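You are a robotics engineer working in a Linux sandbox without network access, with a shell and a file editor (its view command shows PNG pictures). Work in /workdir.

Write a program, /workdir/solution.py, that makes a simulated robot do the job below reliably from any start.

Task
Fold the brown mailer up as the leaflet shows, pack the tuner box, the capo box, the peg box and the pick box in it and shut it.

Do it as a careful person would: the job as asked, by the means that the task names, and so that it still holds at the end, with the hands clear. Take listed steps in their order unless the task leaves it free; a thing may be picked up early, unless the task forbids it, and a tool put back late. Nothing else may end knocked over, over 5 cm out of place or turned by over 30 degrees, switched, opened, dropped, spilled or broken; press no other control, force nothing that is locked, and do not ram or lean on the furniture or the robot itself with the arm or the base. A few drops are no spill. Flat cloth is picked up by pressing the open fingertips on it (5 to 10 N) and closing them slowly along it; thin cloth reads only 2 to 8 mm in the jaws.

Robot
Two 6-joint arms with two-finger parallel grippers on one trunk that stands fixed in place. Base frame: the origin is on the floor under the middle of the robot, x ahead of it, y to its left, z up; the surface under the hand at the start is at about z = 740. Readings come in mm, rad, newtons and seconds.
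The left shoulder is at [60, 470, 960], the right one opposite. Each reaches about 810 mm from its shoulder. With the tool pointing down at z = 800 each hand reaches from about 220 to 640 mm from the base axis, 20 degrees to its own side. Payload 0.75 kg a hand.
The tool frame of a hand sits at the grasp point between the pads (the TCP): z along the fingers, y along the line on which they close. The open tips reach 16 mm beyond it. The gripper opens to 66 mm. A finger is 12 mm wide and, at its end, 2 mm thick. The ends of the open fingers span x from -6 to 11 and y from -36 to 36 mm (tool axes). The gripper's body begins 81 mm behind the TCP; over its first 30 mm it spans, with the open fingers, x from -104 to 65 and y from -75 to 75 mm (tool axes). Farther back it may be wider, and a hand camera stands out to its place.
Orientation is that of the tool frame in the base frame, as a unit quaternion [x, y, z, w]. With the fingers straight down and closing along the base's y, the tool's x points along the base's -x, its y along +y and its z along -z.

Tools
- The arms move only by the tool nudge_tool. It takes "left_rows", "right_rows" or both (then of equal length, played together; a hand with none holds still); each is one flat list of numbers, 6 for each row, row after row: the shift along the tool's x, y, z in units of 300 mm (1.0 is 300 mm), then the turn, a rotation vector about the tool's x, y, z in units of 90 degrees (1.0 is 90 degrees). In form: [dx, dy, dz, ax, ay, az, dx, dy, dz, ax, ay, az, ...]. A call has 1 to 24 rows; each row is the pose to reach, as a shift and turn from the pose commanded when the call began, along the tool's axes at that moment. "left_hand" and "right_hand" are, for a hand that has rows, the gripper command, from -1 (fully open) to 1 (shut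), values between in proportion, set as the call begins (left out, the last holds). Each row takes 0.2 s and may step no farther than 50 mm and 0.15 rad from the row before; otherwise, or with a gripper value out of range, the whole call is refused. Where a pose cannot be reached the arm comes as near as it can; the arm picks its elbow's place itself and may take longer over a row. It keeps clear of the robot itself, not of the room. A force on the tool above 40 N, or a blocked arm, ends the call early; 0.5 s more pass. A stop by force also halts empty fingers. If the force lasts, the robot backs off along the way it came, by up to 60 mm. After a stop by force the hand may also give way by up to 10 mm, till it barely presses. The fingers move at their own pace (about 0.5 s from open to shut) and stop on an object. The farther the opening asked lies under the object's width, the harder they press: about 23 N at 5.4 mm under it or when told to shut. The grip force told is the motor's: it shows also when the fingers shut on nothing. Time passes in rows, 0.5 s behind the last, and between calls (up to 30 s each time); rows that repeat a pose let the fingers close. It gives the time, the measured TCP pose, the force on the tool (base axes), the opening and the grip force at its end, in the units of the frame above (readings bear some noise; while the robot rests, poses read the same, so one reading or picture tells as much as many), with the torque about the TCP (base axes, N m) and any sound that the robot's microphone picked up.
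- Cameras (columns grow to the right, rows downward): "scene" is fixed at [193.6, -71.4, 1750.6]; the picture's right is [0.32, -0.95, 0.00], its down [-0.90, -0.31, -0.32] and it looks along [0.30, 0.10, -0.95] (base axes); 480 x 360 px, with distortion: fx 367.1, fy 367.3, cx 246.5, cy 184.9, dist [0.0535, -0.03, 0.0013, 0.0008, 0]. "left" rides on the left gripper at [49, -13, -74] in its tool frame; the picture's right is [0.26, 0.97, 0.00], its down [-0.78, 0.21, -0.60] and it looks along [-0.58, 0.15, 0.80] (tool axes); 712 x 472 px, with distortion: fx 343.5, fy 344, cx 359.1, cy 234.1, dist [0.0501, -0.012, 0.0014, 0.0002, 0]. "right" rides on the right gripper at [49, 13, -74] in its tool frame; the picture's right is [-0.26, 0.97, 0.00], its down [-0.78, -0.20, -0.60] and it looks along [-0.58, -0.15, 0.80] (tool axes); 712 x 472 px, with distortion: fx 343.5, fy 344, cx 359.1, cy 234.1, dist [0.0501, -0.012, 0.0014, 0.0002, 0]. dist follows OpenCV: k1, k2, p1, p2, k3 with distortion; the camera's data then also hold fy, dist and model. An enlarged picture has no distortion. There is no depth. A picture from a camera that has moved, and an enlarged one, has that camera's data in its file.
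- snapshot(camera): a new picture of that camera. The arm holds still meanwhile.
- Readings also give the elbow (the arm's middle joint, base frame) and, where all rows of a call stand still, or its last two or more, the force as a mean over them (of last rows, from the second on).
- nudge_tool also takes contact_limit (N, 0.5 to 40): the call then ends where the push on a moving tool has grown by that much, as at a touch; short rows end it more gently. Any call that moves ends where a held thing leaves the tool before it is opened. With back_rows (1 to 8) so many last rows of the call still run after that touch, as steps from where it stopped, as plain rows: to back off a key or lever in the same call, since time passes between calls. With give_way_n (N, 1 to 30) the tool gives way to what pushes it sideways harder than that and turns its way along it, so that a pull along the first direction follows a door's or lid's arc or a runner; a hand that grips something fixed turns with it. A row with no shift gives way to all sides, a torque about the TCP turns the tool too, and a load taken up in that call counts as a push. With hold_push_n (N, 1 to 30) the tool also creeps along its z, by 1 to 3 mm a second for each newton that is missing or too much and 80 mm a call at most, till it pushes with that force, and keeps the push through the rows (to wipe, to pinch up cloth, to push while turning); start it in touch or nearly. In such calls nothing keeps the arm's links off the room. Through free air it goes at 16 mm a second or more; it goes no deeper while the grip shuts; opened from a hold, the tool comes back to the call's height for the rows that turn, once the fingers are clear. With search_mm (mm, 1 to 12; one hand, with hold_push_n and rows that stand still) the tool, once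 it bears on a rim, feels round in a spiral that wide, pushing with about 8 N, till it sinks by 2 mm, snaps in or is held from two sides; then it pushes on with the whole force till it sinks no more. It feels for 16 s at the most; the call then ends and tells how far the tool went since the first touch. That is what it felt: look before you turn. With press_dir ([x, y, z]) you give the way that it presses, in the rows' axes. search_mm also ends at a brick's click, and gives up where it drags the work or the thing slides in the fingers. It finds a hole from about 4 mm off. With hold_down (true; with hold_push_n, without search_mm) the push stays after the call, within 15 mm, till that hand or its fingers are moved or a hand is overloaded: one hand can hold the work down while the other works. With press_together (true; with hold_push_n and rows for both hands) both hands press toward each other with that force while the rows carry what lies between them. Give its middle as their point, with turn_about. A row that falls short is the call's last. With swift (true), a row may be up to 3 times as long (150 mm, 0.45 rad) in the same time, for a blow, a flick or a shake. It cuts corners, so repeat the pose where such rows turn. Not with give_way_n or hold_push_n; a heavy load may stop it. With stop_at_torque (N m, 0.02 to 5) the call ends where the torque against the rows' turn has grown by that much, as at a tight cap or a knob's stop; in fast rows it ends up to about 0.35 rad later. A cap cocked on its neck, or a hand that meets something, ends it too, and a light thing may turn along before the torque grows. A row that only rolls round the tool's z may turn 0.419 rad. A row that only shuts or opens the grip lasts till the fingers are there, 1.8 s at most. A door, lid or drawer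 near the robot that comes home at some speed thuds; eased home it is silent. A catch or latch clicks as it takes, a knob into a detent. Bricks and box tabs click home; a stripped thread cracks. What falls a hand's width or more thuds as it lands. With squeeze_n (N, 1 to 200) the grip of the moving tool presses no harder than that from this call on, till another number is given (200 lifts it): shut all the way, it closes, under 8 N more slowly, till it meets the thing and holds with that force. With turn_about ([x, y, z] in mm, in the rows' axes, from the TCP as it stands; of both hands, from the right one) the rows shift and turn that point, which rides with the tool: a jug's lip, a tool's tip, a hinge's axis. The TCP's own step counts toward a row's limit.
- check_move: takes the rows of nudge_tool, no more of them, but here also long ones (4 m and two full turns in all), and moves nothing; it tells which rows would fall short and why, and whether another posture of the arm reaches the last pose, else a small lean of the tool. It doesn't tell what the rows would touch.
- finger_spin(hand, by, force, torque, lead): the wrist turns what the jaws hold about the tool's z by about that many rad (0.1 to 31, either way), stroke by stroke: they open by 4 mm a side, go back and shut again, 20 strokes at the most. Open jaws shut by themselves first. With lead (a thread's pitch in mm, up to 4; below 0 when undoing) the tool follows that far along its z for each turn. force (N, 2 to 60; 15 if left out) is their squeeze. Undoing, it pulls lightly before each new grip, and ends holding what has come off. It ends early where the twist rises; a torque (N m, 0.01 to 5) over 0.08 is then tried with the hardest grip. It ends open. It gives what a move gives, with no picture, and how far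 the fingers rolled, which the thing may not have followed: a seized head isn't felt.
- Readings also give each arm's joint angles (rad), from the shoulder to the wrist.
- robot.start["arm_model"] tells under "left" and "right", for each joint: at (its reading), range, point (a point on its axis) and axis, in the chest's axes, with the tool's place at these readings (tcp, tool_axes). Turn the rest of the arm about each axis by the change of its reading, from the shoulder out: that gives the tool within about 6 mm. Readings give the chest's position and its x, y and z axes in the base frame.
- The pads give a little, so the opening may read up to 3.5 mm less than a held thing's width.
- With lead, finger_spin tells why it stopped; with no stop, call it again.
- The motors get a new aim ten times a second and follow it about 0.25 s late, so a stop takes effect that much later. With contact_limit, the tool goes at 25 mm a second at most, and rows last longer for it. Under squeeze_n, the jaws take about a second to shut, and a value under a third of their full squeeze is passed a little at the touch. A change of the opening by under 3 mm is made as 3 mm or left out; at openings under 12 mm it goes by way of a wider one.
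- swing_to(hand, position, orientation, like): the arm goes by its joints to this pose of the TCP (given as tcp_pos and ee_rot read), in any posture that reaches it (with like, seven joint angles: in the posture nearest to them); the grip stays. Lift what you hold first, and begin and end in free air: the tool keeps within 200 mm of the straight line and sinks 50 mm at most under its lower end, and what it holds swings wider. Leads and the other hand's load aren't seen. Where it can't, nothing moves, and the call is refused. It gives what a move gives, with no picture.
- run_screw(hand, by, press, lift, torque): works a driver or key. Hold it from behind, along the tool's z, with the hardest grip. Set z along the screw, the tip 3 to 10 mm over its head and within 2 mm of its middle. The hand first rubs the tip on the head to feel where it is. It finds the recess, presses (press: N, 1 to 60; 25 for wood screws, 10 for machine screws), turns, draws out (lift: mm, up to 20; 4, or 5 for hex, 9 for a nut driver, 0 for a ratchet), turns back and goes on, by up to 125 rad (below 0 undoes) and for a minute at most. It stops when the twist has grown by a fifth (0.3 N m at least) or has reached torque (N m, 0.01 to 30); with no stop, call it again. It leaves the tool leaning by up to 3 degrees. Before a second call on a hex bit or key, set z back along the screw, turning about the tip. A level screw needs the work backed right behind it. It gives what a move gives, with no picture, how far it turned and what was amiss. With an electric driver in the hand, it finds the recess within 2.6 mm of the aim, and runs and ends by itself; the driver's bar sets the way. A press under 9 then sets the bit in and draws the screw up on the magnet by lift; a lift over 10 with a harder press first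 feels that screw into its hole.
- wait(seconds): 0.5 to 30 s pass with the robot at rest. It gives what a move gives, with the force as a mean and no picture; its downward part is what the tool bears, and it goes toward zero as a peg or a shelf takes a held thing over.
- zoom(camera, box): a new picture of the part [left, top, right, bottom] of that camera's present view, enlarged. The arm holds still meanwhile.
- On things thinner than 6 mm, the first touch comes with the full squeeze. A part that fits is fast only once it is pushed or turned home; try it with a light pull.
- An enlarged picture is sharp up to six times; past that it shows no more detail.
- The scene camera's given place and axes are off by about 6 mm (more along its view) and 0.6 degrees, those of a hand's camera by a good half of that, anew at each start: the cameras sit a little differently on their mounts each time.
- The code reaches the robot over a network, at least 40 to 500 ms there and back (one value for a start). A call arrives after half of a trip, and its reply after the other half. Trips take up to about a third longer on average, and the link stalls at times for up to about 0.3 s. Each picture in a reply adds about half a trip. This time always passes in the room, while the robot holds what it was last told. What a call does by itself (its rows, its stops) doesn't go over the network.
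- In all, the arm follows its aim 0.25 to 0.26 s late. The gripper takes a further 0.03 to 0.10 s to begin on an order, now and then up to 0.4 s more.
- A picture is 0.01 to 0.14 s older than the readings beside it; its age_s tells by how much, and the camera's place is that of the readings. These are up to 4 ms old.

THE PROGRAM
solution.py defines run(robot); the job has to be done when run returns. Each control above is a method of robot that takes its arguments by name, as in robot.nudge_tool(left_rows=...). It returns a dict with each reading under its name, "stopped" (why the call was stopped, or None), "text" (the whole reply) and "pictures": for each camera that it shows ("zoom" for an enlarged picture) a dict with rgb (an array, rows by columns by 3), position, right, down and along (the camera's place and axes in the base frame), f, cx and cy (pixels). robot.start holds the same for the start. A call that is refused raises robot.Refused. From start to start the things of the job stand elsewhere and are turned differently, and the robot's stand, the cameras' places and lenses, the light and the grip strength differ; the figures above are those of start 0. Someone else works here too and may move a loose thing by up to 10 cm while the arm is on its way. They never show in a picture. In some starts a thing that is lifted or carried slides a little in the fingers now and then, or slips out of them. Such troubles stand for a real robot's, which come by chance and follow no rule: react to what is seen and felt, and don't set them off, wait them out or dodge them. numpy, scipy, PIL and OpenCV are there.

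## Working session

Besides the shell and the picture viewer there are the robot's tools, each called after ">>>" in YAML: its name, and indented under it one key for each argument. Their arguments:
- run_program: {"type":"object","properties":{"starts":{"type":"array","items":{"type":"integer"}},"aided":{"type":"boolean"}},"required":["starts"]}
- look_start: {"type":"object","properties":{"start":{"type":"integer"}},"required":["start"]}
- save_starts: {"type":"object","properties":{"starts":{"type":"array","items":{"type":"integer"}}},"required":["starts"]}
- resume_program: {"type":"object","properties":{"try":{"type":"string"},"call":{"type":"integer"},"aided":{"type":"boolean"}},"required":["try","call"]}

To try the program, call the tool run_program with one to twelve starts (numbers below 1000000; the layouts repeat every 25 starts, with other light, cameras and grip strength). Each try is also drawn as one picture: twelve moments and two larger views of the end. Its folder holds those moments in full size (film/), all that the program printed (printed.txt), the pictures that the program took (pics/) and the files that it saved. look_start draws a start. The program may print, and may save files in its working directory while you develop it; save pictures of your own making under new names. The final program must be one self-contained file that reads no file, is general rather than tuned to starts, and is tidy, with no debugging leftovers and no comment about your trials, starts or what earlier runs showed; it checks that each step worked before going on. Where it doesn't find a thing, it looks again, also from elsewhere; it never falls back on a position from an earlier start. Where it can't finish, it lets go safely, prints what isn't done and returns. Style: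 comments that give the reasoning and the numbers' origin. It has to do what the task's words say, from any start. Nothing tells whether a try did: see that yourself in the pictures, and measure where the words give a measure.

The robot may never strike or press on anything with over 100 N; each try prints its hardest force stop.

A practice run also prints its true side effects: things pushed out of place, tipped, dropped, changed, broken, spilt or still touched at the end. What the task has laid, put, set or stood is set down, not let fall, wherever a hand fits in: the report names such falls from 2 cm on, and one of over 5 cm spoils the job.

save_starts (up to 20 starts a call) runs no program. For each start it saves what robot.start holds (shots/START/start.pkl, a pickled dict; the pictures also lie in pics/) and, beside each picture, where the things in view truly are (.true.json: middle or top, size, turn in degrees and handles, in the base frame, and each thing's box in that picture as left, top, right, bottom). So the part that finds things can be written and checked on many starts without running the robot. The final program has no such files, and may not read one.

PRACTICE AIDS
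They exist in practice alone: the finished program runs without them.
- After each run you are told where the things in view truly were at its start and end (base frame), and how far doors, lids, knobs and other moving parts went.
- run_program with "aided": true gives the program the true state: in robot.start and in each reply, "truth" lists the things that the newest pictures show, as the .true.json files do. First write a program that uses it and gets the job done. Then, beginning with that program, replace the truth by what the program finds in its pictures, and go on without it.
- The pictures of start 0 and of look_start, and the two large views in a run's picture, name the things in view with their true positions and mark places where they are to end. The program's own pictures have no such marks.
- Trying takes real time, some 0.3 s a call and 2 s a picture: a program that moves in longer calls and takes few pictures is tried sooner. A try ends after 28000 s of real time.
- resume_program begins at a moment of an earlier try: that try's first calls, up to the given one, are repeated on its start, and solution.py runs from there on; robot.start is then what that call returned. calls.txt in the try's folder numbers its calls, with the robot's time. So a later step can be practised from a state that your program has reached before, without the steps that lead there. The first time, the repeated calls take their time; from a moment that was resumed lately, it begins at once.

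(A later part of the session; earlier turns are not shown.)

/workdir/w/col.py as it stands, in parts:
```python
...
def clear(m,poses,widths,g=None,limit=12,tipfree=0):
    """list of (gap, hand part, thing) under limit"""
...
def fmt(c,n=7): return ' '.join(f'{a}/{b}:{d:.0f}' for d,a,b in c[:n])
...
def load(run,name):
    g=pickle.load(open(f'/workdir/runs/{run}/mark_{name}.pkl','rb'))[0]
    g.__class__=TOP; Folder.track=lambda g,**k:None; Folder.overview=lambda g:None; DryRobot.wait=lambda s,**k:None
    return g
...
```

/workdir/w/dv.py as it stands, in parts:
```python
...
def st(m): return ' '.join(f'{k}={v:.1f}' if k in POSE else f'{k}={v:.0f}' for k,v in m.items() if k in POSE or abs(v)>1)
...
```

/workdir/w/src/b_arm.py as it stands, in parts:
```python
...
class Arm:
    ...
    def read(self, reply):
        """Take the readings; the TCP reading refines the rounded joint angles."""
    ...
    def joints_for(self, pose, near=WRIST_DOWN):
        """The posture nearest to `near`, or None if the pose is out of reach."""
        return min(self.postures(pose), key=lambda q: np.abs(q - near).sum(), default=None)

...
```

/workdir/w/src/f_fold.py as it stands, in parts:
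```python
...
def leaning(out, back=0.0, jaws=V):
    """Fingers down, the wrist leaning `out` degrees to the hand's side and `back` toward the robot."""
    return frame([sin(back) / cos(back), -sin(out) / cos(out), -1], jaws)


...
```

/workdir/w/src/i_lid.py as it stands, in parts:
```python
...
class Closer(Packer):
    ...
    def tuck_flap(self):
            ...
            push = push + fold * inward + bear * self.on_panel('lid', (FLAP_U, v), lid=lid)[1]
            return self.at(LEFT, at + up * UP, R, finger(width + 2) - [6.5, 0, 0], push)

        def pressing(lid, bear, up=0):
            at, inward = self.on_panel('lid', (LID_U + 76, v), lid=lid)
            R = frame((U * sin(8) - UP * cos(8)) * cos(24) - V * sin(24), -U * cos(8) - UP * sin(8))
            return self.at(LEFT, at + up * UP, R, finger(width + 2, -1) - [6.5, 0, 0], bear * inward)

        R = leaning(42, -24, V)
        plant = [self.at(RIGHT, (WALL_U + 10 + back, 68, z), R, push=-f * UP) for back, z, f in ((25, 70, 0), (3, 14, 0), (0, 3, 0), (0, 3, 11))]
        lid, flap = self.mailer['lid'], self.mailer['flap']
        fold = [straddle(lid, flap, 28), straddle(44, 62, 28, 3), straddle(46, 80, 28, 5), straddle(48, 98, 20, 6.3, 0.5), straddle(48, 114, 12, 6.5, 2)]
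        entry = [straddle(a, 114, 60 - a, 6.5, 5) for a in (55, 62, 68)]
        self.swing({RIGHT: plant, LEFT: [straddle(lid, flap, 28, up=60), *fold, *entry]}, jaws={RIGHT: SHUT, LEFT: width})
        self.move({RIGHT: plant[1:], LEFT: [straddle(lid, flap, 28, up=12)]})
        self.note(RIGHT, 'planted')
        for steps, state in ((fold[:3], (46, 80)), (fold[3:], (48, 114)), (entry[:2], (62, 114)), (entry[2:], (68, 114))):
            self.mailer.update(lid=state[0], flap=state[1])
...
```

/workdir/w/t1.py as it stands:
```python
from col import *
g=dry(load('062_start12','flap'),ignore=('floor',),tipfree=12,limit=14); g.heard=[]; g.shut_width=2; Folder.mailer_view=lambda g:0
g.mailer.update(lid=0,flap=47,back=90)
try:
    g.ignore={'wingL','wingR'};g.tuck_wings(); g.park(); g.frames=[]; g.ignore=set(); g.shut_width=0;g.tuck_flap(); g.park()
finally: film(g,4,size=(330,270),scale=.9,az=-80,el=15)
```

```bash
cd /workdir/w; cat src/g_sides.py src/h_boxes.py
```

```text
from f_fold import *
# --------------------------------------------------------------------------
# The ears and the rolled side walls.
# --------------------------------------------------------------------------
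PIN = np.array([-11.0, 24.0, 0.0])
ALONG = -3.0


def spot(panel, flat, **angles):
    """Where a point of the flat blank gets to at these fold angles, in the mailer's axes."""
    R, t = Mailer(angles).placed()[panel]
    return R @ flat + t - TABLE * UP


def side_folds(outer, rolled, tag='L'):
    top = rolled * (0.2 + rolled / 600)
    return {'outer' + tag: outer, 'top' + tag: top, 'inner' + tag: rolled - top}


def on_inner_wall(outer, rolled, r, depth=-CARD / 2):
    """A point on the outside of the left inner wall, r from its crease, and the way a finger pushes there."""
    flat, folds = np.array([ALONG, INNER_V + r, depth]), side_folds(outer, rolled)
    at = spot('innerL', flat, **folds)
    return at, spot('innerL', flat + UP, **folds) - at


class Sides(Folder):

    def pin(self, side):
        """Hold the mailer down on its floor, from above and clear of all walls."""
        R = leaning(15, 5, -V)
        way = [self.at(side, PIN + by, R, push=-f * UP)
               for by, f in (([-6, 30, 130], 0), (15 * UP, 0), (CARD * UP, 0), (CARD * UP, 9))]
        self.swing({side: way}, jaws={side: SHUT})
        self.move({side: way[1:]}, step=14)

    def unpin(self, side):
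        now, out = self.arm[side].aim(), self.mailer.axes() @ [-6, 30 * side, 130]
        self.move({side: [moved(now, by) for by in (0, 12 * UP, out)]}, step=20)

    def ear_way(self, side, wall):
        """The way in to an ear, its sweep, and the way out."""
        ear = wall + 'earL'
        if wall == 'front':
            u, jaws, leans = -WALL_U - 27, U, ((0, 47, -3), (150, 45, -5))
        else:
            u, jaws, leans = WALL_U + 30, -V, ((0, 45, -25), (60, 48, 10), (110, 42, 33), (150, 38, 38))
        angles, outs, backs = np.array(leans).T

        def pose(angle, gap=3, push=0):
            flat = np.array([u, EAR_V + 38, -CARD / 2 - gap])
            folds = {wall: self.mailer[wall], ear: angle}
            at = spot(ear, flat, **folds)
            R = leaning(np.interp(angle, angles, outs), np.interp(angle, angles, backs), jaws)
            return self.at(side, at, R, push=push * (spot(ear, flat + UP, **folds) - at))

        back = [pose(a) for a in (130, 110, 90, 72)]
        return ([withdrawn(pose(0, 25), 70), pose(0, 25)], [pose(a, push=1.5) for a in np.linspace(0, 156, 9)],
                back + [withdrawn(back[-1], 70)])

    def fold_ears(self, side):
        ways = {wall: self.ear_way(side, wall) for wall in ('front', 'back')}
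        self.swing({side: [pose for way in ways.values() for part in way for pose in part]}, jaws={side: SHUT})
        for wall, (way_in, sweep, way_out) in ways.items():
            self.move({side: way_in}, step=16, turn=0.1)
            self.note(side, 'at ear')
            self.move({side: sweep}, step=8)
            self.note(side, 'ear')
            self.robot.wait(seconds=6)
            self.mailer[wall + 'ear' + TAG[side]] = 89
            self.mailer[wall] = 70
            self.move({side: way_out}, step=14)

    def stand_walls(self, side):
        """Folding the ears has pushed the end walls outward: push them upright again."""
        ways = {}
        for wall, sign, R, v, r in (('back', 1, leaning(45, -25, -V), 108, 108), ('front', -1, leaning(47, -3, U), 76, 40)):
            flat = np.array([sign * (WALL_U + r), v, 0])
            far, near = (self.at(side, spot(wall, flat - gap * UP, **{wall: angle}), R, push=-f * sign * U)
                         for angle, gap, f in ((66, 28 + 3 * sign, 0), (93, 3, 3)))
            ways[wall] = [withdrawn(far, 105 + 25 * sign), far, near, far, withdrawn(far, 80)]
        self.swing({side: ways['back'] + ways['front']}, jaws={side: SHUT})
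        for wall, way in ways.items():
            self.move({side: way[:2]}, step=16, turn=0.1)
            self.note(side, 'behind wall')
            self.mailer[wall] = 90
            self.move({side: way[2:3]}, step=6)
            self.note(side, 'stood')
            self.mailer[wall] = 86
            self.move({side: way[3:]}, step=16)

    def crease_inner_wall(self, side, times=2):
        """Pinch the flat inner wall between its crease and its edge and tilt it, so that it stays ajar."""
        r = EDGE_V - INNER_V

        def pose(tilt, width, push=PRESS, z=0):
            return self.pinch_pose(side, pinned + z * UP, V, tilt, width, push, -1, 9)

        pinned, wide = self.take_edge(side, (ALONG, INNER_V), V, r, -1, 9, 28), r + 6
        for _ in range(times):
            self.grip({side: r - 12}, squeeze_n=8.5)
            self.note(side, 'pinched')
            width = self.arm[side].width
            self.move({side: [pose(t, width, PRESS - 3 * V) for t in (8, 18, 28)]}, turn=0.05)
            self.note(side, 'up')
            if self.arm[side].width < r - 9:
                raise Trouble('the inner wall slipped from the fingers')
            self.move({side: [pose(t, wide) for t in (12, LEVEL)]}, jaws={side: wide})
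            self.note(side, 'level')
        off = [pose(LEVEL, wide + 4, NO_PUSH, z) for z in (0, 50)]
        self.move({side: off + [moved(off[1], self.mailer.axes() @ [0, 50 * side, 60])]}, step=20, jaws={side: OPEN})
        self.mailer.update(side_folds(0, 10, TAG[side]))

    def raise_side(self, side):
        """Get a finger under the inner wall, grip its edge and raise the whole side by it."""
        width, lean = 26, 47
        lower, R = finger(width + 2, 1), leaning(lean, 0, V)
        plant = [self.at(side, (ALONG, EDGE_V + v, z), R, lower, -f * UP) for v, z, f in ((20, 60, 0), (7, 9, 0), (7, 1.5, 0), (7, 1.5, 2))]

        def held(outer, rolled, push=NO_PUSH, short=0):
            return self.at(side, on_inner_wall(outer, rolled, 45 + short, 0)[0], leaning(min(90 - outer - rolled, lean), 0, V), push=push)

        folds = ((20, 26), (38, 26), (55, 26), (66, 26))
        self.swing({side: plant + [held(*f) for f in folds]}, jaws={side: width})
        self.move({side: plant[1:]})
        self.note(side, 'planted', lower)
        over, pinned = self.mailer.axes() @ V * side, self.arm[-side].aim()
        self.move({-side: [moved(pinned, by * over, pinned.push + f * over) for by, f in ((0, 5), (16, 5), (15, 0))]}, step=4)
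        self.note(-side, 'dragged')
        self.mailer['x'] += 16 * over[0]
        self.mailer['y'] += 16 * over[1]
        self.mailer.update(side_folds(6, 18, TAG[side]))
        self.move({side: [moved(plant[-1], 3 * UP, 2 * UP - over), self.at(side, on_inner_wall(6, 18, 43)[0], R, lower, UP - V)]}, step=6)
        self.note(side, 'under', lower)
        self.mailer.update(side_folds(8, 28, TAG[side]))
        self.grip({side: SHUT}, squeeze_n=200)
        self.note(side, 'gripped')
        if self.arm[side].width < 1:
            raise Trouble('the fingers did not get under the inner wall')
        for f in folds:
            self.mailer.update(side_folds(*f, TAG[side]))
            self.move({side: [held(*f, 2 * on_inner_wall(*f, 45)[1])]}, step=8)
            self.note(side, 'raised')
        self.robot.wait(seconds=3)
        self.mailer.update(side_folds(35, 15, TAG[side]))
        self.move({side: [held(50, 20), held(38, 16)]})
        self.grip({side: 30})
        self.move({side: [held(38, 16, short=50)]}, step=15)
        self.note(side, 'let go')

    def roll_side(self, side):
        def stage(outer, rolled, r, lean, gap, push=2.5):
            """The inner fingertip on the inner wall, the outer one `gap` off the outer wall."""
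            at, normal = on_inner_wall(outer, rolled, r)
            width = min((OUTER_V + CARD / 2 + gap - at[1]) / cos(lean) - 2, 58)
            return self.at(side, at, leaning(lean, 9, -V), finger(width + 2, 1), push * normal), width

        sweep = [(outer, rolled, 44, min(8 + outer / 5, 25), 99)
                 for outer, rolled in ((40, 22), (57, 26), (74, 28), (87, 32), (90, 46), (90, 62), (90, 80))]
        behind = self.at(side, (ALONG, 210, 45), leaning(13, 9, -V), finger(60, 1))
        self.swing({side: [withdrawn(behind, 70), behind] + [stage(*s)[0] for s in sweep] + [self.at(side, (ALONG, 90, 12), leaning(-4, 9, -V))]}, jaws={side: 58})
        self.move({side: [behind]}, step=14)
        self.note(side, 'behind', finger(60, 1))
        for s in sweep:
            self.mailer.update(side_folds(*s[:2], TAG[side]))
            self.move({side: [stage(*s)[0]]}, step=8)
            self.note(side, 'roll', finger(60, 1))
        for s in ((90, 95, 42, 25, 1), (90, 112, 41, 21, 0), (90, 130, 40, 16, 0), None, (90, 150, 42, 7, 0)):
            if s is None:
                self.unpin(-side)
                self.park(-side)
                continue
            pose, width = stage(*s)
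            self.mailer.update(side_folds(*s[:2], TAG[side]))
            self.move({side: [pose]}, step=5, jaws={side: width}, squeeze_n=200)
            self.note(side, 'pinch', finger(width + 2, 1))
            if self.arm[side].pose()[0][2] > pose.p[2] + 8:
                raise Trouble('jam')
        self.seat_tabs(side)

    def seat_tabs(self, side):
        """Squeeze the double wall low down, so that its tabs ride over the floor, then press them into their slots."""
        def pose(width, z, lean=0, press=0):
            return self.at(side, (ALONG, OUTER_V - width / 2, z), leaning(lean, 9, -V), push=-press * UP)

        self.heard = []
        for width in (36, 25, 17):
            self.move({side: [pose(width, 9, 3)]}, step=4, jaws={side: width})
            self.note(side, 'low')
        self.mailer.update(side_folds(90, 180, TAG[side]))
        for _ in range(5):
            self.move({side: [pose(8.5, 10, 4)]}, step=4, jaws={side: SHUT})
            self.grip({side: SHUT})
            self.note(side, 'shut')
            self.move({side: [pose(8.5, 9, 4, 20), pose(8.5, 9, -4, 23), pose(8.5, 9, -4, 23)]}, turn=0.03)
            self.note(side, 'pressed')
            self.move({side: [pose(8.5, 10, 0)]})
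            self.grip({side: 20})
            self.note(side, 'opened')
            if self.heard.count('click') >= 2:
                break
        self.move({side: [pose(8.5, 85)]}, step=14)
        self.note(side, 'off')
from g_sides import *
# --------------------------------------------------------------------------
# The four boxes. Each has its size and a colour of its own: a direction
# (degrees) in the plane of log(red / green) and log(green / blue), how far
# that may stray, and the least distance from grey. The mailer's brown lies
# at 50 to 68 degrees.
# --------------------------------------------------------------------------
BOXES = {'tuner box': ((34, 58, 20), -138, 22, 0.3), 'pick box': ((34, 52, 18), 83, 12, 0.45),
         'peg box': ((34, 58, 20), 146, 22, 0.22), 'capo box': ((34, 52, 18), 7, 16, 0.4)}
FAN = np.array([[cos(a), sin(a)] for a in range(0, 360, 15)])
CUBE = np.array([[u, v, z] for u in (-0.5, 0.5) for v in (-0.5, 0.5) for z in (-0.5, 0.5)])


class Box(namedtuple('Box', 'middle yaw size')):
    """A box at rest; its longer level edge runs along its own v."""

    def axes(self):
        return rot_z(np.radians(self.yaw))

    def corners(self):
        return self.middle + (CUBE * self.size) @ self.axes().T


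def find_box(sight, name, floor=TABLE, tolerance=0.8):
    """Fit a box's outline to the patch of its colour. Returns None if no patch fits.

    A tolerance of 3 also accepts a box that is half hidden, and only places it roughly."""
    (short, long, thin), hue, stray, least = BOXES[name]
    camera = sight.camera
    a, b = np.moveaxis(-np.diff(np.log(sight.colour + 0.025), axis=2), 2, 0)
    mask = (np.abs(wrap(np.arctan2(b, a) - np.radians(hue))) < np.radians(stray)) & (np.hypot(a, b) > least)
    mask = cv2.medianBlur((mask & (sight.colour.max(2) > 0.15)).astype(np.uint8), 3)
    # The print cuts the patch into pieces; join them.
    _, labels, stats, _ = cv2.connectedComponentsWithStats(cv2.dilate(mask, np.ones((7, 7), np.uint8)))
    best, found = tolerance, None
    for label in 1 + np.argsort(-stats[1:, cv2.CC_STAT_AREA])[:3]:
        pixels = np.argwhere((labels == label) & (mask > 0))[:, ::-1]
        extent = (pixels @ FAN.T).max(0) + 0.3
        ray = view_axes(camera) @ [*(pixels.mean(0) - [camera['cx'], camera['cy']]), camera['f']]
        mm = (floor + thin / 2 - camera['position'][2]) / ray[2]            # the size of a pixel there
        guess = camera['position'] + mm * ray
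        if mm < 0 or len(pixels) * mm ** 2 < 300 or not (150 < guess[0] < 850 and abs(guess[1]) < 600):
            continue
        for size, doubt in (((short, long, thin), 1), ((thin, long, short), 1.6), ((thin, short, long), 1.6)):
            def box(x):
                return Box(np.array([x[0], x[1], floor + size[2] / 2]), x[2], np.array(size, float))

            def misses(x):
                return mm * ((project(camera, box(x).corners()) @ FAN.T).max(0) + x[3] - extent)

            start = min(([*guess[:2], yaw, 0] for yaw in range(-90, 90, 15)), key=lambda x: np.abs(misses(x)).sum())
            fit = least_squares(misses, start, loss='soft_l1', bounds=([-np.inf] * 3 + [-1.5], [np.inf] * 3 + [1.5]))
            miss = np.abs(fit.fun).mean() * doubt / (1.2 + 0.3 * mm)
            if miss < best:
                best, found = miss, box(fit.x)
    find_box.miss = best
    return found


def holding(box, R, up=0, push=NO_PUSH):
    """The fingertips 10 mm below the top of a box, or `up` higher; R is given in the box's axes."""
    axes = box.axes() @ R
    return Pose(box.middle + (box.size[2] / 2 - 10 + up) * UP - axes @ TIP, axes, push)


def packing_axes(u):
    """The farther back a place in the mailer lies, the more the hand has to lean away from the standing lid."""
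    return leaning(0, np.interp(u, (-15, 26), (7, 29)), -V)


class Packer(Sides):

    def __init__(self, robot):
        super().__init__(robot)
        self.boxes, self.packed = {}, []

    def is_clear(self, pose):
        """Does the open hand keep off the robot's deck, the leaflet and the erected mailer?"""
        points = pose.p + HAND_POINTS @ pose.R.T
        u, v, z = self.mailer.local(points).T
        mailer = (np.abs(u) < 62) & (np.abs(v) < 100) & (z < 66) | (np.abs(u - 60) < 14) & (np.abs(v) < 135) & (z < 220)
        deck = (points[:, 0] < DECK_X + 15) & (points[:, 2] < DECK_Z + 15)
        # The leaflet leans back from just behind the farthest things.
        leaflet = points[:, 0] > max(620, pose.p[0] + 40) + 0.4 * (points[:, 2] - TABLE)
        return not (deck | leaflet | mailer & (self.mailer['back'] > 45)).any()

    def search_box(self, name):
        """Roughly where a box is: by the scene camera, else by the hands' cameras from several places."""
        box = find_box(self.overview(), name, tolerance=3)
        for place in (None, (230, 300, 1030), (420, 260, 1030), (300, 60, 1040), (260, 520, 1030)):
            for side in HAND:
                if box is None and place:
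                    self.swing({side: [(np.array(place) * [1.0, side, 1], DOWN)]})
                    box = find_box(self.hand_view(side), name, tolerance=3) or find_box(self.overview(), name, tolerance=3)
                    self.park(side)
                elif box is None:
                    box = find_box(self.hand_view(side), name, tolerance=3)
        if box is None:
            raise Trouble('the %s was not found' % name)
        return box

    def choose_grip(self, side, box, grips, route):
        """The first of the grips (a turn of the box's axes, the tool's axes in them) that allows the whole route."""
        for turn, R in grips:
            turned = box._replace(yaw=box.yaw + turn)
            grasp = holding(turned, R)
            way = [withdrawn(grasp, 80), withdrawn(grasp, 30), grasp, *route(turned, R)]
            q = self.arm[side].joints_for(grasp)
            if q is not None and q[2] > 0.45 and self.is_clear(grasp) and self.arm[side].posture_for(way) is not None:
                return (turn, R), way
        return None, None

    def take_box(self, side, name, box, grips, route):
        """Look at the box from close by, then grip it. Returns the poses of its route, or None if that failed."""
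        arm = self.arm[side]
        for looks in range(5):
            grip, way = self.choose_grip(side, box, grips, route)
            if way is None:
                return None
            grips, across = [grip] + grips, box.size @ np.abs(grip[1][:, 1])
            if looks and steps_between(arm.aim(), way[0], 15, 0.25) == 1 and arm.can_follow(arm.wanted, [arm.aim()] + way):
                break
            self.swing({side: way}, jaws={side: OPEN})
            seen = find_box(self.hand_view(side), name, tolerance=3)
            if seen is None:
                return None
            box = seen._replace(yaw=box.yaw + (seen.yaw - box.yaw + 90) % 180 - 90)
            self.note(side, 'sees %s %s %.0f miss %.2f' % (name, box.middle, box.yaw, find_box.miss))
        else:
            return None
        self.move({side: way[1:3]}, step=12)
        self.note(side, 'down')
        if arm.pose()[0][2] < way[2].p[2] + 5:             # no fingertip has landed on it
            self.grip({side: SHUT}, squeeze_n=200)
            self.note(side, 'gripped')
            if abs(arm.width + 1 - across) < 4:
                return way[3:]
        self.let_go(side, OPEN)
        return None

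    def let_go(self, side, width):
        self.grip({side: width})
        now = self.arm[side].aim()
        self.move({side: [moved(now, 0), withdrawn(now, 80)]}, step=16)

    def carry_box(self, side, route):
        """Take the gripped box along its route and set it down. Returns whether it stayed in the fingers."""
        width = self.arm[side].width
        for part, step in ((route[:-2], 22), (route[-2:], 10)):
            self.move({side: part}, step=step, turn=0.11)
            self.note(side, 'carried')
            if self.arm[side].width < width - 6:
                self.let_go(side, OPEN)
                return False
        self.let_go(side, min(width + (5 if width > 45 else 12), OPEN))
        return True

    def set_aside(self, name, box):
        """Move a box to its side of the table, out of the panels' way and within easy reach."""
        side = LEFT if box.middle[1] > 0 else RIGHT
        spots = [np.array([x, y * side, box.middle[2]]) for y in (405, 490) for x in (400, 500)]
        spot = next(p for p in spots if all(np.linalg.norm(p - b.middle) > 78 for n, b in self.boxes.items() if n != name))

        def route(start, R):
            end = start._replace(middle=spot, yaw=180 * np.round(start.yaw / 180))
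            return [holding(start, R, 30), holding(end, R, 30), holding(end, R, 8), holding(end, R, 0, -1.5 * UP)]

        # Across the box is the safer grip; leaning back adds reach.
        grips = [(turn, rot_z(np.radians(way)) @ leaning(0, back, jaws))
                 for back in (0, 18, 30, 37, 42) for way in (90, 0) for jaws in (V, -V) for turn in (0, 180)]
        way = self.take_box(side, name, box, grips, route)
        done = way is not None and self.carry_box(side, way)
        self.park(side)
        if done:
            self.boxes[name] = box._replace(middle=spot, yaw=0)
        return done

    def clear_table(self):
        """The panels and the hands that fold them need the table up to 345 mm each side."""
        self.boxes = {name: self.search_box(name) for name in BOXES}
        for name in sorted(BOXES, key=lambda n: self.boxes[n].middle[0]):
            for attempt in range(5):
                if attempt:
                    self.boxes[name] = self.search_box(name)
                x, y, _ = self.boxes[name].middle
                if abs(y) > 345 and x < 540 or self.set_aside(name, self.boxes[name]):
                    break
            else:
                raise Trouble('the %s could not be moved out of the way' % name)

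    def put_in(self, side, name, box, u, v):
        """Set a box down in the mailer, its long edges along v. Returns whether that worked."""
        R = packing_axes(u)
        # Only if a box has slipped and fallen into this place does the next one go on top of it.
        under = [self.mailer.local(self.boxes[n].corners()) for n in self.packed]
        floor = max([CARD] + [c[:, 2].max() for c in under if (c[:, :2].min(0) < [u + 15, v + 26]).all() and (c[:, :2].max(0) > [u - 15, v - 26]).all()])

        def route(start, R):
            def over(u, v, z, push=NO_PUSH):
                middle = self.mailer.point([u, v, z + start.size[2] / 2])
                return holding(start._replace(middle=middle, yaw=self.mailer['yaw']), R, 0, push)

            return [holding(start, R, 78), over(-30, 150 * side, 78), over(u - 5, v, 75), over(u, v, floor + 25), over(u, v, floor, -1.5 * UP)]

        way = self.take_box(side, name, box, [(0, R), (180, R)], route)
        if way is None or not self.carry_box(side, way):
            return False
        told = box._replace(middle=self.mailer.point([u, v, floor + box.size[2] / 2]), yaw=self.mailer['yaw'])
        self.boxes[name] = find_box(self.hand_view(side), name, TABLE + floor) or told
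        self.note(side, 'put %s at %s miss %.2f' % (name, self.mailer.local(self.boxes[name].middle), find_box.miss))
        return True

    def push_box(self, side, name, goal):
        """Push a packed box along v with the shut fingertips, which fit in closer to a wall than open ones."""
        box = self.boxes[name]
        u, v, z = self.mailer.local(box.middle)
        R, way = packing_axes(u), np.sign(goal - v)

        def behind(v, gap, push=0):
            return self.at(side, (u, side * (v - way * (box.size[1] / 2 + 6.5 + gap)), z + 1), R, push=push * side * way * V)

        self.move({side: [withdrawn(behind(v, 8), 40), behind(v, 8)]}, step=14, jaws={side: SHUT})
        self.move({side: [behind(goal, 0, 0.3)]}, step=6)
        self.note(side, 'pushed')
        self.move({side: [behind(goal, 6), withdrawn(behind(goal, 6), 85)]}, step=16)
        self.boxes[name] = box._replace(middle=self.mailer.point([u, goal, z]))

    def leave(self, side):
        """Park a hand; from over the mailer it first goes out past the front of the standing lid."""
        p, R, _ = self.arm[side].aim()
        if np.abs(self.mailer.local(p)[:2]).max() < 150:
            self.move({side: [(self.mailer.point([-35, 150 * side, 125]), R)]}, step=25)
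        self.park(side)

    def is_inside(self, box):
        return (np.abs(self.mailer.local(box.middle)[:2]) < [WALL_U - 8, OUTER_V - 15]).all()

    def pack(self):
        """Two rows of two. Open fingers only fit near the middle, so a row's first box is then pushed outward."""
        for u, v, goal in ((26, 17, 41), (26, -22, None), (-15, -17, -41), (-15, 22, None)):
            name = max((n for n in BOXES if n not in self.packed), key=lambda n: (self.boxes[n].middle[1] * v > 0, self.boxes[n].middle[0]))
            for attempt in range(6):
                box = self.boxes[name] = self.search_box(name) if attempt else self.boxes[name]
                if self.is_inside(box):
                    break
                side = LEFT if box.middle[1] > 0 else RIGHT
                if attempt in (2, 4) or box.middle[0] > 600:
                    self.set_aside(name, box)
                    continue
                done = self.put_in(side, name, box, u, v)
                if done and goal:
                    self.push_box(side, name, goal)
                self.leave(side)
                if done:
                    break
            else:
                raise Trouble('the %s could not be packed' % name)
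            self.packed.append(name)
```

View /workdir/start0/pics/000_scene.png

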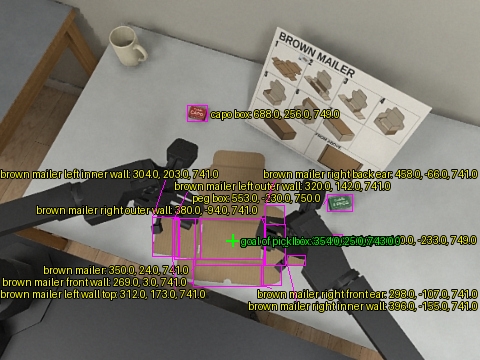

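```bash
cd /workdir/w; cat > t6.py <<'E'
from col import *
g=load('062_start12','flap')
print(st(g.mailer))
m=g.mailer.but(lid=40,flap=47,back=90,wingL=88,wingR=88)
for out in (35,42,50,56):
  for back in (-30,-24,-15,-8):
    for jn,jaws in (('V',V),('-V',-V),('U',U),('-U',-U)):
      R=leaning(out,back,jaws)
      res=[]
      for (b,z,dv) in ((0,3,0),(8,50,25)):
        P=m.tcp(RIGHT,(WALL_U+10+b,68+dv,z),R,TIP)
        q=g.arm[RIGHT].joints_for(P)
        c=clear(m,{RIGHT:P},{RIGHT:0},None,8,14)
        res.append(('X' if q is None else 'q2=%.2f q4=%.2f'%(q[2],q[4]))+' '+fmt([x for x in c if x[2]!='floor'],2))
      if 'X' not in res[0][:1]: print(out,back,jn,res)
E
python t6.py
```

```text
x=439.5 y=1.4 yaw=-0.2 front=88 back=88 frontearL=89 backearL=89 frontearR=89 backearR=89 outerL=90 topL=83 innerL=97 outerR=90 topR=83 innerR=97 flap=46 lid=2
35 -15 V ['q2=0.90 q4=1.14 Rf+/outerR:-3 Rf-/outerR:-3', 'q2=0.96 q4=1.21 ']
35 -15 -V ['q2=0.94 q4=1.12 Rf-/outerR:-4 Rf+/outerR:-4', 'q2=1.00 q4=1.19 ']
35 -15 U ['q2=0.91 q4=1.14 Rf+/outerR:-8 Rf+/back:-7', 'q2=0.97 q4=1.20 ']
35 -15 -U ['q2=0.93 q4=1.13 Rf-/outerR:-8 Rf-/back:-7', 'q2=0.99 q4=1.20 ']
35 -8 V ['q2=1.07 q4=0.97 Rf+/back:-8 Rf+/backearR:-8', 'q2=1.12 q4=1.04 ']
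35 -8 -V ['q2=1.10 q4=0.95 Rf-/back:-9 Rf-/backearR:-8', 'q2=1.15 q4=1.03 ']
35 -8 U ['q2=1.08 q4=0.96 Rf+/back:-12 Rf+/outerR:-12', 'q2=1.13 q4=1.03 ']
35 -8 -U ['q2=1.09 q4=0.96 Rf-/outerR:-12 Rf-/back:-12', 'q2=1.15 q4=1.03 ']
42 -24 -V ['q2=0.81 q4=1.27 Rf+/outerR:-1 Rf+/back:-0', 'q2=0.88 q4=1.33 ']
42 -15 V ['q2=1.01 q4=1.07 Rf-/outerR:-4 Rf+/outerR:-3', 'q2=1.07 q4=1.14 ']
42 -15 -V ['q2=1.04 q4=1.06 Rf+/outerR:-4 Rf-/outerR:-3', 'q2=1.10 q4=1.13 ']
42 -15 U ['q2=1.02 q4=1.07 Rf+/outerR:-8 Rf+/back:-6', 'q2=1.08 q4=1.13 ']
42 -15 -U ['q2=1.03 q4=1.06 Rf-/outerR:-8 Rf-/backearR:-6', 'q2=1.09 q4=1.13 ']
42 -8 V ['q2=1.15 q4=0.93 Rf+/outerR:-10 Rf+/back:-8', 'q2=1.20 q4=1.00 ']
42 -8 -V ['q2=1.18 q4=-0.91 Rf-/outerR:-10 Rf-/back:-8', 'q2=1.23 q4=-0.98 ']
42 -8 U ['q2=1.16 q4=0.92 Rf+/outerR:-11 Rf+/backearR:-10', 'q2=1.21 q4=0.99 ']
42 -8 -U ['q2=1.17 q4=0.92 Rf-/outerR:-11 Rf-/backearR:-10', 'q2=1.22 q4=0.99 ']
50 -24 V ['q2=0.92 q4=1.20 Rbar/table:-3 Rf-/outerR:-3', 'q2=0.99 q4=1.26 ']
50 -24 -V ['q2=0.96 q4=1.19 Rf+/outerR:-3 Rf+/backearR:-1', 'q2=1.03 q4=1.25 ']
50 -24 U ['q2=0.93 q4=1.19 Rf+/outerR:-3 Rf+/back:-1', 'q2=1.00 q4=1.25 ']
50 -24 -U ['q2=0.94 q4=1.19 Rdummy/table:-14 Rf-/outerR:-3', 'q2=1.01 q4=1.25 ']
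50 -15 V ['q2=1.10 q4=1.03 Rf-/outerR:-4 Rf+/outerR:-3', 'q2=1.16 q4=1.10 ']
50 -15 -V ['q2=1.14 q4=-1.02 Rf+/outerR:-4 Rf-/outerR:-3', 'q2=1.20 q4=-1.08 ']
50 -15 U ['q2=1.12 q4=1.03 Rf+/outerR:-7 Rf+/backearR:-5', 'q2=1.18 q4=1.09 ']
50 -15 -U ['q2=1.12 q4=1.03 Rdummy/table:-11 Rf-/outerR:-7', 'q2=1.18 q4=1.09 ']
50 -8 V ['q2=1.22 q4=0.92 Rf+/outerR:-8 Rf+/backearR:-6', 'q2=1.28 q4=0.98 ']
50 -8 -V ['q2=1.25 q4=0.91 Rf-/outerR:-8 Rf-/back:-6', 'q2=1.30 q4=0.97 ']
50 -8 U ['q2=1.23 q4=0.92 Rf+/outerR:-10 Rf+/backearR:-7', 'q2=1.29 q4=0.98 ']
50 -8 -U ['q2=1.24 q4=0.92 Rf-/outerR:-10 Rdummy/table:-9', 'q2=1.29 q4=0.98 ']
56 -24 V ['q2=1.00 q4=1.16 Rbar/table:-14 Rf-/outerR:-3', 'q2=1.08 q4=1.22 ']
56 -24 -V ['q2=1.04 q4=-1.15 Rbar/table:-12 Rf+/outerR:-3', 'q2=1.11 q4=-1.20 ']
56 -24 U ['q2=1.02 q4=1.16 Rcam/table:-6 Rf+/outerR:-3', 'q2=1.09 q4=1.21 ']
56 -24 -U ['q2=1.02 q4=1.16 Rdummy/table:-28 Rf-/outerR:-3', 'q2=1.10 q4=1.21 ']
56 -15 V ['q2=1.16 q4=1.03 Rbar/table:-14 Rf-/outerR:-5', 'q2=1.22 q4=1.09 ']
56 -15 -V ['q2=1.19 q4=1.03 Rbar/table:-13 Rf+/outerR:-5', 'q2=1.25 q4=1.08 ']
56 -15 U ['q2=1.17 q4=1.03 Rf+/outerR:-6 Rcam/table:-5', 'q2=1.24 q4=1.09 ']
56 -15 -U ['q2=1.17 q4=1.03 Rdummy/table:-26 Rf-/outerR:-6', 'q2=1.24 q4=1.09 ']
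56 -8 V ['q2=1.25 q4=0.95 Rbar/table:-12 Rf+/outerR:-7', 'q2=1.32 q4=1.00 ']
56 -8 -V ['q2=1.28 q4=0.94 Rbar/table:-12 Rf-/outerR:-7', 'q2=1.34 q4=0.99 ']
56 -8 U ['q2=1.27 q4=0.94 Rf+/outerR:-8 Rf+/back:-7', 'q2=1.33 q4=1.00 ']
56 -8 -U ['q2=1.27 q4=0.94 Rdummy/table:-24 Rf-/outerR:-8', 'q2=1.33 q4=1.00 ']
```

```bash
cd /workdir/w; python - <<'E'
import re
s=open('src/i_lid.py').read()
s=s.replace("""        R = leaning(42, -24, V)
        plant = [self.at(RIGHT, (WALL_U + 10 + back, 68, z), R, push=-f * UP) for back, z, f in ((25, 70, 0), (3, 14, 0), (0, 3, 0), (0, 3, 11))]""","""        R = leaning(44, -24, -V)
        plant = [self.at(RIGHT, (WALL_U + 11 + back, 68 + out, z), R, push=-f * UP)
                 for back, out, z, f in ((12, 45, 55, 0), (4, 6, 12, 0), (1, 0, 3, 0), (0, 0, 3, 11))]""")
open('src/i_lid.py','w').write(s)
E
python t1.py
```

```text
tuck_wings:64 n=16    
tuck_wings:65 n=7    
tuck_wings:66 n=3    
tuck_wings:72 n=31 Lf-/flap:3@30 Rf+/flap:3@30   
tuck_wings:72 n=17 Rf+/flap:-13@12 Lf-/flap:-13@12 Rf+/lid:-7@8 Lf-/lid:-7@8 Rmotor/deck:-5@16 Lmotor/deck:-5@16   
tuck_wings:77 n=6 Rmotor/deck:-2@0 Lmotor/deck:-2@0 Lf-/flap:5@5 Rf+/flap:5@5 Lf+/outerL:7@0 Rf-/outerR:7@0   
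tuck_wings:79 n=3 Lf-/flap:4@0 Rf+/flap:4@0   
tuck_wings:81 n=12 Lf-/flap:8@0 Rf+/flap:8@0   
<module>:5 n=19    
tuck_flap:114 n=29    
tuck_flap:115 n=10 Rf+/outerR:-1@9 Rf+/backearR:0@9 Rf+/back:1@9 Rf-/outerR:3@9 Rf-/back:3@9 Rf-/backearR:3@9   
tuck_flap:119 n=10 Rf+/outerR:-1@0 Rf+/backearR:0@0 Rf+/back:1@0 Rf-/outerR:3@0 Rf-/back:3@0 Rf-/backearR:3@0   
tuck_flap:119 n=7 Rf+/outerR:-1@0 Rf+/backearR:0@0 Rf+/back:1@0 Rf-/outerR:3@0 Rf-/back:3@0 Rf-/backearR:3@0   
tuck_flap:119 n=6 Lf-/lid:-5@5 Lf+/flap:-1@0 Rf+/outerR:-1@0 Lf+/lid:-0@0 Rf+/backearR:0@0 Rf+/back:1@0   
tuck_flap:119 n=3 Lf-/lid:-5@2 Lf+/flap:-4@2 Lf+/lid:-4@2 Rf+/outerR:-1@0 Rf+/backearR:0@0 Rf+/back:1@0   
tuck_flap:123 n=7 Lf+/flap:-5@0 Lf-/lid:-4@0 Lf+/lid:-4@0 Rf+/outerR:-1@0 Rf+/backearR:0@0 Rf+/back:1@0   
tuck_flap:126 n=6 Rf+/outerR:-1@0 Rf+/backearR:0@0 Rf+/back:1@0 Rf-/outerR:3@0 Rf-/back:3@0 Rf-/backearR:3@0   
tuck_flap:129 n=12 Rf+/outerR:-1@0 Rf+/backearR:0@0 Rf+/back:1@0 Rf-/outerR:3@0 Rf-/back:3@0 Rf-/backearR:3@0   
<module>:5 n=29    
```

View /workdir/w/a.png

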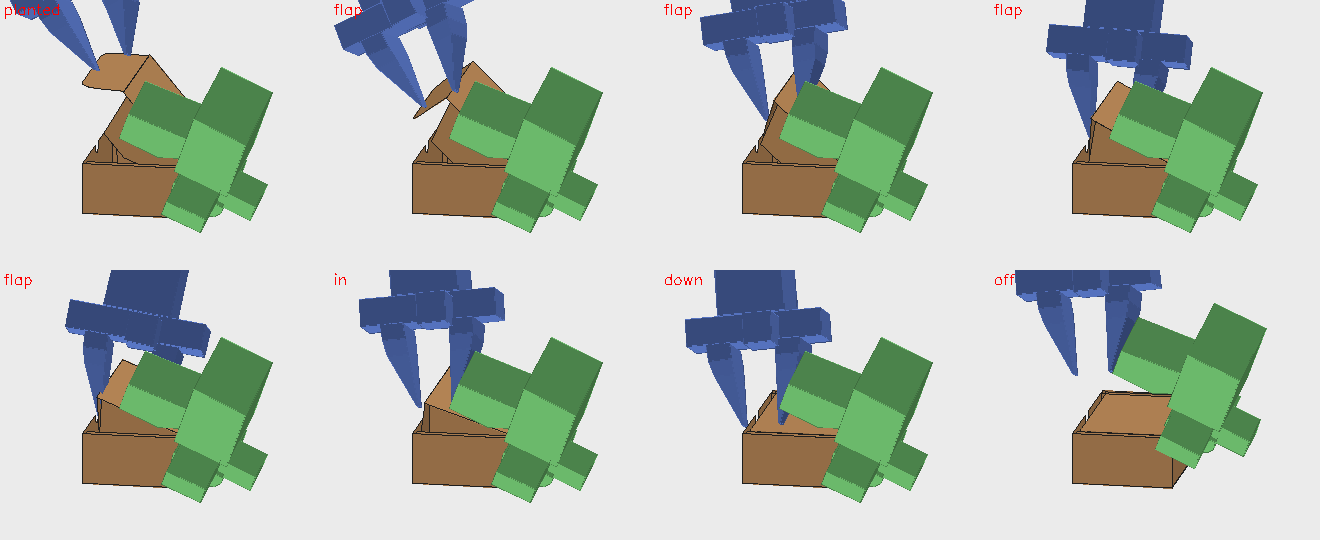

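>>> resume_program:
  try: "062_start12"
  call: 445
  aided: true

```text
start 12: the program ran to its end; ended at 1366 s after 27 calls; force stops 0; side effects: none; picture: runs/066_start12/film.png
truly, at the start (base frame, mm): brown mailer middle [364.0, 46.0, 741.0], turned -64.0 degrees; tuner box middle [396.0, 298.0, 750.0], turned -52.0 degrees; brown mailer inside top [368.0, 48.0, 743.0], turned -64.0 degrees; capo box middle [679.0, 251.0, 749.0], turned -105.0 degrees; peg box middle [641.0, -289.0, 750.0], turned -62.0 degrees; pick box middle [402.0, -353.0, 749.0], turned -76.0 degrees; brown mailer right front ear middle [339.0, -92.0, 741.0], turned to -0.0 degrees (shut 90.0, open 0.0); brown mailer right inner wall middle [444.0, -120.0, 741.0], turned to 0.0 degrees (shut 90.0, open 0.0); brown mailer right wall top middle [431.0, -92.0, 741.0], turned to 0.0 degrees (shut 90.0, open 0.0); brown mailer right outer wall middle [417.0, -64.0, 741.0], turned to -0.0 degrees (shut 90.0, open 0.0); brown mailer right back ear middle [488.0, -21.0, 741.0], turned to 0.0 degrees (shut 90.0, open 0.0); brown mailer left outer wall middle [311.0, 156.0, 741.0], turned to -0.0 degrees (shut 90.0, open 0.0); brown mailer left wall top middle [297.0, 185.0, 741.0], turned to 0.0 degrees (shut 90.0, open 0.0); brown mailer front wall middle [289.0, 10.0, 741.0], turned to 0.0 degrees (shut 90.0, open 0.0); brown mailer left back ear middle [389.0, 185.0, 741.0], turned to 0.0 degrees (shut 90.0, open 0.0); brown mailer left front ear middle [240.0, 114.0, 741.0], turned to -0.0 degrees (shut 90.0, open 0.0)
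truly, at the end (base frame, mm): pick box middle [420.0, -43.0, 752.0], turned -94.0 degrees; brown mailer right wall top middle [429.0, -93.0, 799.0], turned to 83.1 degrees (shut 90.0, open 0.0); brown mailer left wall top middle [451.0, 86.0, 799.0], turned to 82.9 degrees (shut 90.0, open 0.0); brown mailer right front ear middle [398.0, -89.0, 769.0], turned to 89.5 degrees (shut 90.0, open 0.0); brown mailer right outer wall middle [428.0, -96.0, 770.0], turned to 89.5 degrees (shut 90.0, open 0.0); brown mailer right lid wing middle [429.0, -85.0, 780.0], turned to 88.7 degrees (shut 90.0, open 0.0); brown mailer right inner wall middle [429.0, -89.0, 771.0], turned to 96.1 degrees (shut 90.0, open 0.0); brown mailer left outer wall middle [451.0, 89.0, 770.0], turned to 89.5 degrees (shut 90.0, open 0.0); brown mailer left lid wing middle [449.0, 79.0, 780.0], turned to 88.7 degrees (shut 90.0, open 0.0); brown mailer left inner wall middle [451.0, 82.0, 771.0], turned to 96.3 degrees (shut 90.0, open 0.0)
truly, parts that move: brown mailer right front ear turns from 90 (shut) to 0 (open) degrees: -0 at the start, -0 to 89.5 on the way, 89.5 at the end; brown mailer right inner wall turns from 90 (shut) to 0 (open) degrees: 0 at the start, 0 to 96.4 on the way, 96.1 at the end; brown mailer right wall top turns from 90 (shut) to 0 (open) degrees: 0 at the start, 0 to 83.1 on the way, 83.1 at the end; brown mailer right outer wall turns from 90 (shut) to 0 (open) degrees: -0 at the start, -0 to 89.6 on the way, 89.5 at the end; brown mailer right back ear turns from 90 (shut) to 0 (open) degrees: 0 at the start, 0 to 0 on the way, 0 at the end; brown mailer left outer wall turns from 90 (shut) to 0 (open) degrees: -0 at the start, -0 to 89.6 on the way, 89.5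 at the end; brown mailer left wall top turns from 90 (shut) to 0 (open) degrees: 0 at the start, 0 to 82.9 on the way, 82.9 at the end; brown mailer front wall turns from 90 (shut) to 0 (open) degrees: 0 at the start, 0 to 89.5 on the way, 89.4 at the end
s l tip [-23.7  81.6  71.6] lag [ 0.8 -1.3  4.8] F [-2.  3.  2.] w 2.9 sq 21.4 flap=48 wingL=88 wingR=88 @446,-4,-1
451 wings r tip [-22.9 -81.   75.1] lag [-0.   0.6  1.4] F [1. 2. 1.] w 2.9 sq 20.8 flap=48 wingL=88 wingR=88 @446,-4,-1
453 eased l tip [-20.5  82.4  87.7] lag [3.  0.9 4.7] F [-1. -4. -0.] w 2.5 sq 21.0 flap=48 wingL=88 wingR=88 @440,-3,-1 z747 tilt5
453 eased r tip [-18.8 -81.   90.8] lag [ 1.4 -2.3  1.5] F [ 1.  4. -0.] w 2.7 sq 20.8 flap=48 wingL=88 wingR=88 @440,-3,-1 z747 tilt5
454 opened l tip [-18.1  84.1  88.6] lag [ 0.6 -0.8  3.8] F [ 2. -2. -4.] w 11.5 sq 0.0 flap=47 wingL=86 wingR=86 @442,-4,-3
455 off l tip [-61.6 158.5 127. ] lag [-0.6 -0.4  1.9] F [ 1. -1. -3.] w 11.5 sq 0.0 flap=47 wingL=86 wingR=86 @442,-4,-3
457  SEEN x=439.4 y=2.8 yaw=-2.4 front=88 back=90 frontearL=89 backearL=89 frontearR=89 backearR=89 outerL=90 topL=83 innerL=97 outerR=90 topR=83 innerR=97 flap=42 lid=39 wingL=88 wingR=88 agree 320 0.52 | TRUE flap=47 wingL=86 wingR=86 @442,-4,-3
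== mark tucked call 457
460 planted r tip [ 66.4 -69.8   3.4] lag [ 0.1  1.8 -0.4] F [-4. -1. 19.] w 0.0 sq 16.0 back=91 flap=47 front=90 lid=36 wingL=86 wingR=86 @442,-4,-3
461 flap l tip [-45.2 -45.1 108.5] lag [-4.1 -4.9  4.8] F [-4.  0.  1.] w 38.5 sq 0.1 back=91 flap=88 front=90 lid=46 wingL=88 wingR=88 @448,-1,-5
462 flap l tip [-19.7 -39.9  97.6] lag [-15.7 -10.1  -0.1] F [-2. -1.  3.] w 38.1 sq 2.2 back=91 flap=117 front=90 lid=48 wingL=88 wingR=88 @464,1,-9
463 flap l tip [-25.1 -41.2  81.2] lag [-17.1  -8.8  -6.9] F [-12.   9.  10.] w 41.9 sq 9.0 back=89 flap=115 front=90 lid=72 wingL=88 wingR=88 @464,0,-9 z743 tilt2
464 flap l tip [-25.  -41.4  82.7] lag [-18.3  -8.6 -18.6] F [-22.  20.  21.] w 43.3 sq 11.4 back=88 flap=108 front=90 lid=74 wingL=88 wingR=88 @464,0,-9 z744 tilt3
466 in l tip [-20.6 -46.   70.7] lag [ 4.3 -4.  12.6] F [ 4. -3.  1.] w 38.2 sq 1.5 back=91 flap=98 front=90 lid=80 wingL=89 wingR=89 @440,-3,-7
467 down l tip [-22.6 -51.   63.5] lag [ 2.1  1.  -3.7] F [ 3. -5. 14.] w 37.7 sq 0.1 back=90 flap=92 front=89 lid=87 wingL=89 wingR=89 @439,-3,-7
469 off l tip [-40.9 -55.3 113. ] lag [ 0.3 -0.6  6.6] F [ 4. -5. -2.] w 37.7 sq 0.1 back=90 flap=92 front=89 lid=87 wingL=89 wingR=89 @440,-3,-7
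472  SEEN x=437.0 y=2.8 yaw=-6.4 front=88 back=90 frontearL=89 backearL=89 frontearR=89 backearR=89 outerL=90 topL=83 innerL=97 outerR=90 topR=83 innerR=97 flap=90 lid=117 wingL=88 wingR=88 agree 317 0.49 | TRUE wingL=89 wingR=89 @440,-3,-7
== mark shut call 472
```

```bash
cd /workdir; cat runs/066_start12/printed.txt | head -12; ls runs/066_start12/pics runs/066_start12/film | tail -40
```

```text
448 gripped l tip [ 55.2 116.9 132.2] lag [ 0.3 -0.8 -0.9] F [ 2. -1. -0.] w 2.0 sq 21.0 flap=48 @442,-5,-1
448 gripped r tip [  55.3 -115.3  131.9] lag [ 0.2 -0.8 -0.6] F [ 0. -1.  0.] w 2.0 sq 20.9 flap=48 @442,-5,-1
450 wings l tip [ 19.5  78.3 132.1] lag [ 2.   2.  -0.8] F [-1.  1.  4.] w 2.9 sq 21.0 flap=48 lid=1 wingL=90 wingR=89 @442,-5,-1 z742 tilt1
450 wings r tip [ 22.1 -82.7 132. ] lag [-0.6  2.4 -0.7] F [-1. -3.  0.] w 2.9 sq 21.1 flap=48 lid=1 wingL=90 wingR=89 @442,-5,-1 z742 tilt1
451 wings l tip [-23.7  81.6  71.6] lag [ 0.8 -1.3  4.8] F [-2.  3.  2.] w 2.9 sq 21.4 flap=48 wingL=88 wingR=88 @446,-4,-1
451 wings r tip [-22.9 -81.   75.1] lag [-0.   0.6  1.4] F [1. 2. 1.] w 2.9 sq 20.8 flap=48 wingL=88 wingR=88 @446,-4,-1
453 eased l tip [-20.5  82.4  87.7] lag [3.  0.9 4.7] F [-1. -4. -0.] w 2.5 sq 21.0 flap=48 wingL=88 wingR=88 @440,-3,-1 z747 tilt5
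453 eased r tip [-18.8 -81.   90.8] lag [ 1.4 -2.3  1.5] F [ 1.  4. -0.] w 2.7 sq 20.8 flap=48 wingL=88 wingR=88 @440,-3,-1 z747 tilt5
454 opened l tip [-18.1  84.1  88.6] lag [ 0.6 -0.8  3.8] F [ 2. -2. -4.] w 11.5 sq 0.0 flap=47 wingL=86 wingR=86 @442,-4,-3
455 off l tip [-61.6 158.5 127. ] lag [-0.6 -0.4  1.9] F [ 1. -1. -3.] w 11.5 sq 0.0 flap=47 wingL=86 wingR=86 @442,-4,-3
457  SEEN x=439.4 y=2.8 yaw=-2.4 front=88 back=90 frontearL=89 backearL=89 frontearR=89 backearR=89 outerL=90 topL=83 innerL=97 outerR=90 topR=83 innerR=97 flap=42 lid=39 wingL=88 wingR=88 agree 320 0.52 | TRUE flap=47 wingL=86 wingR=86 @442,-4,-3
== mark tucked call 457
runs/066_start12/film:
00_1264s.png
01_1264s.png
02_1264s.png
03_1332s.png
04_1332s.png
05_1332s.png
06_1332s.png
07_1332s.png
08_1332s.png
09_1366s.png
10_1366s.png
11_1366s.png

runs/066_start12/pics:
520_zoom.json
520_zoom.png
532_zoom.json
532_zoom.png
541_zoom.json
541_zoom.png
548_zoom.json
548_zoom.png
```

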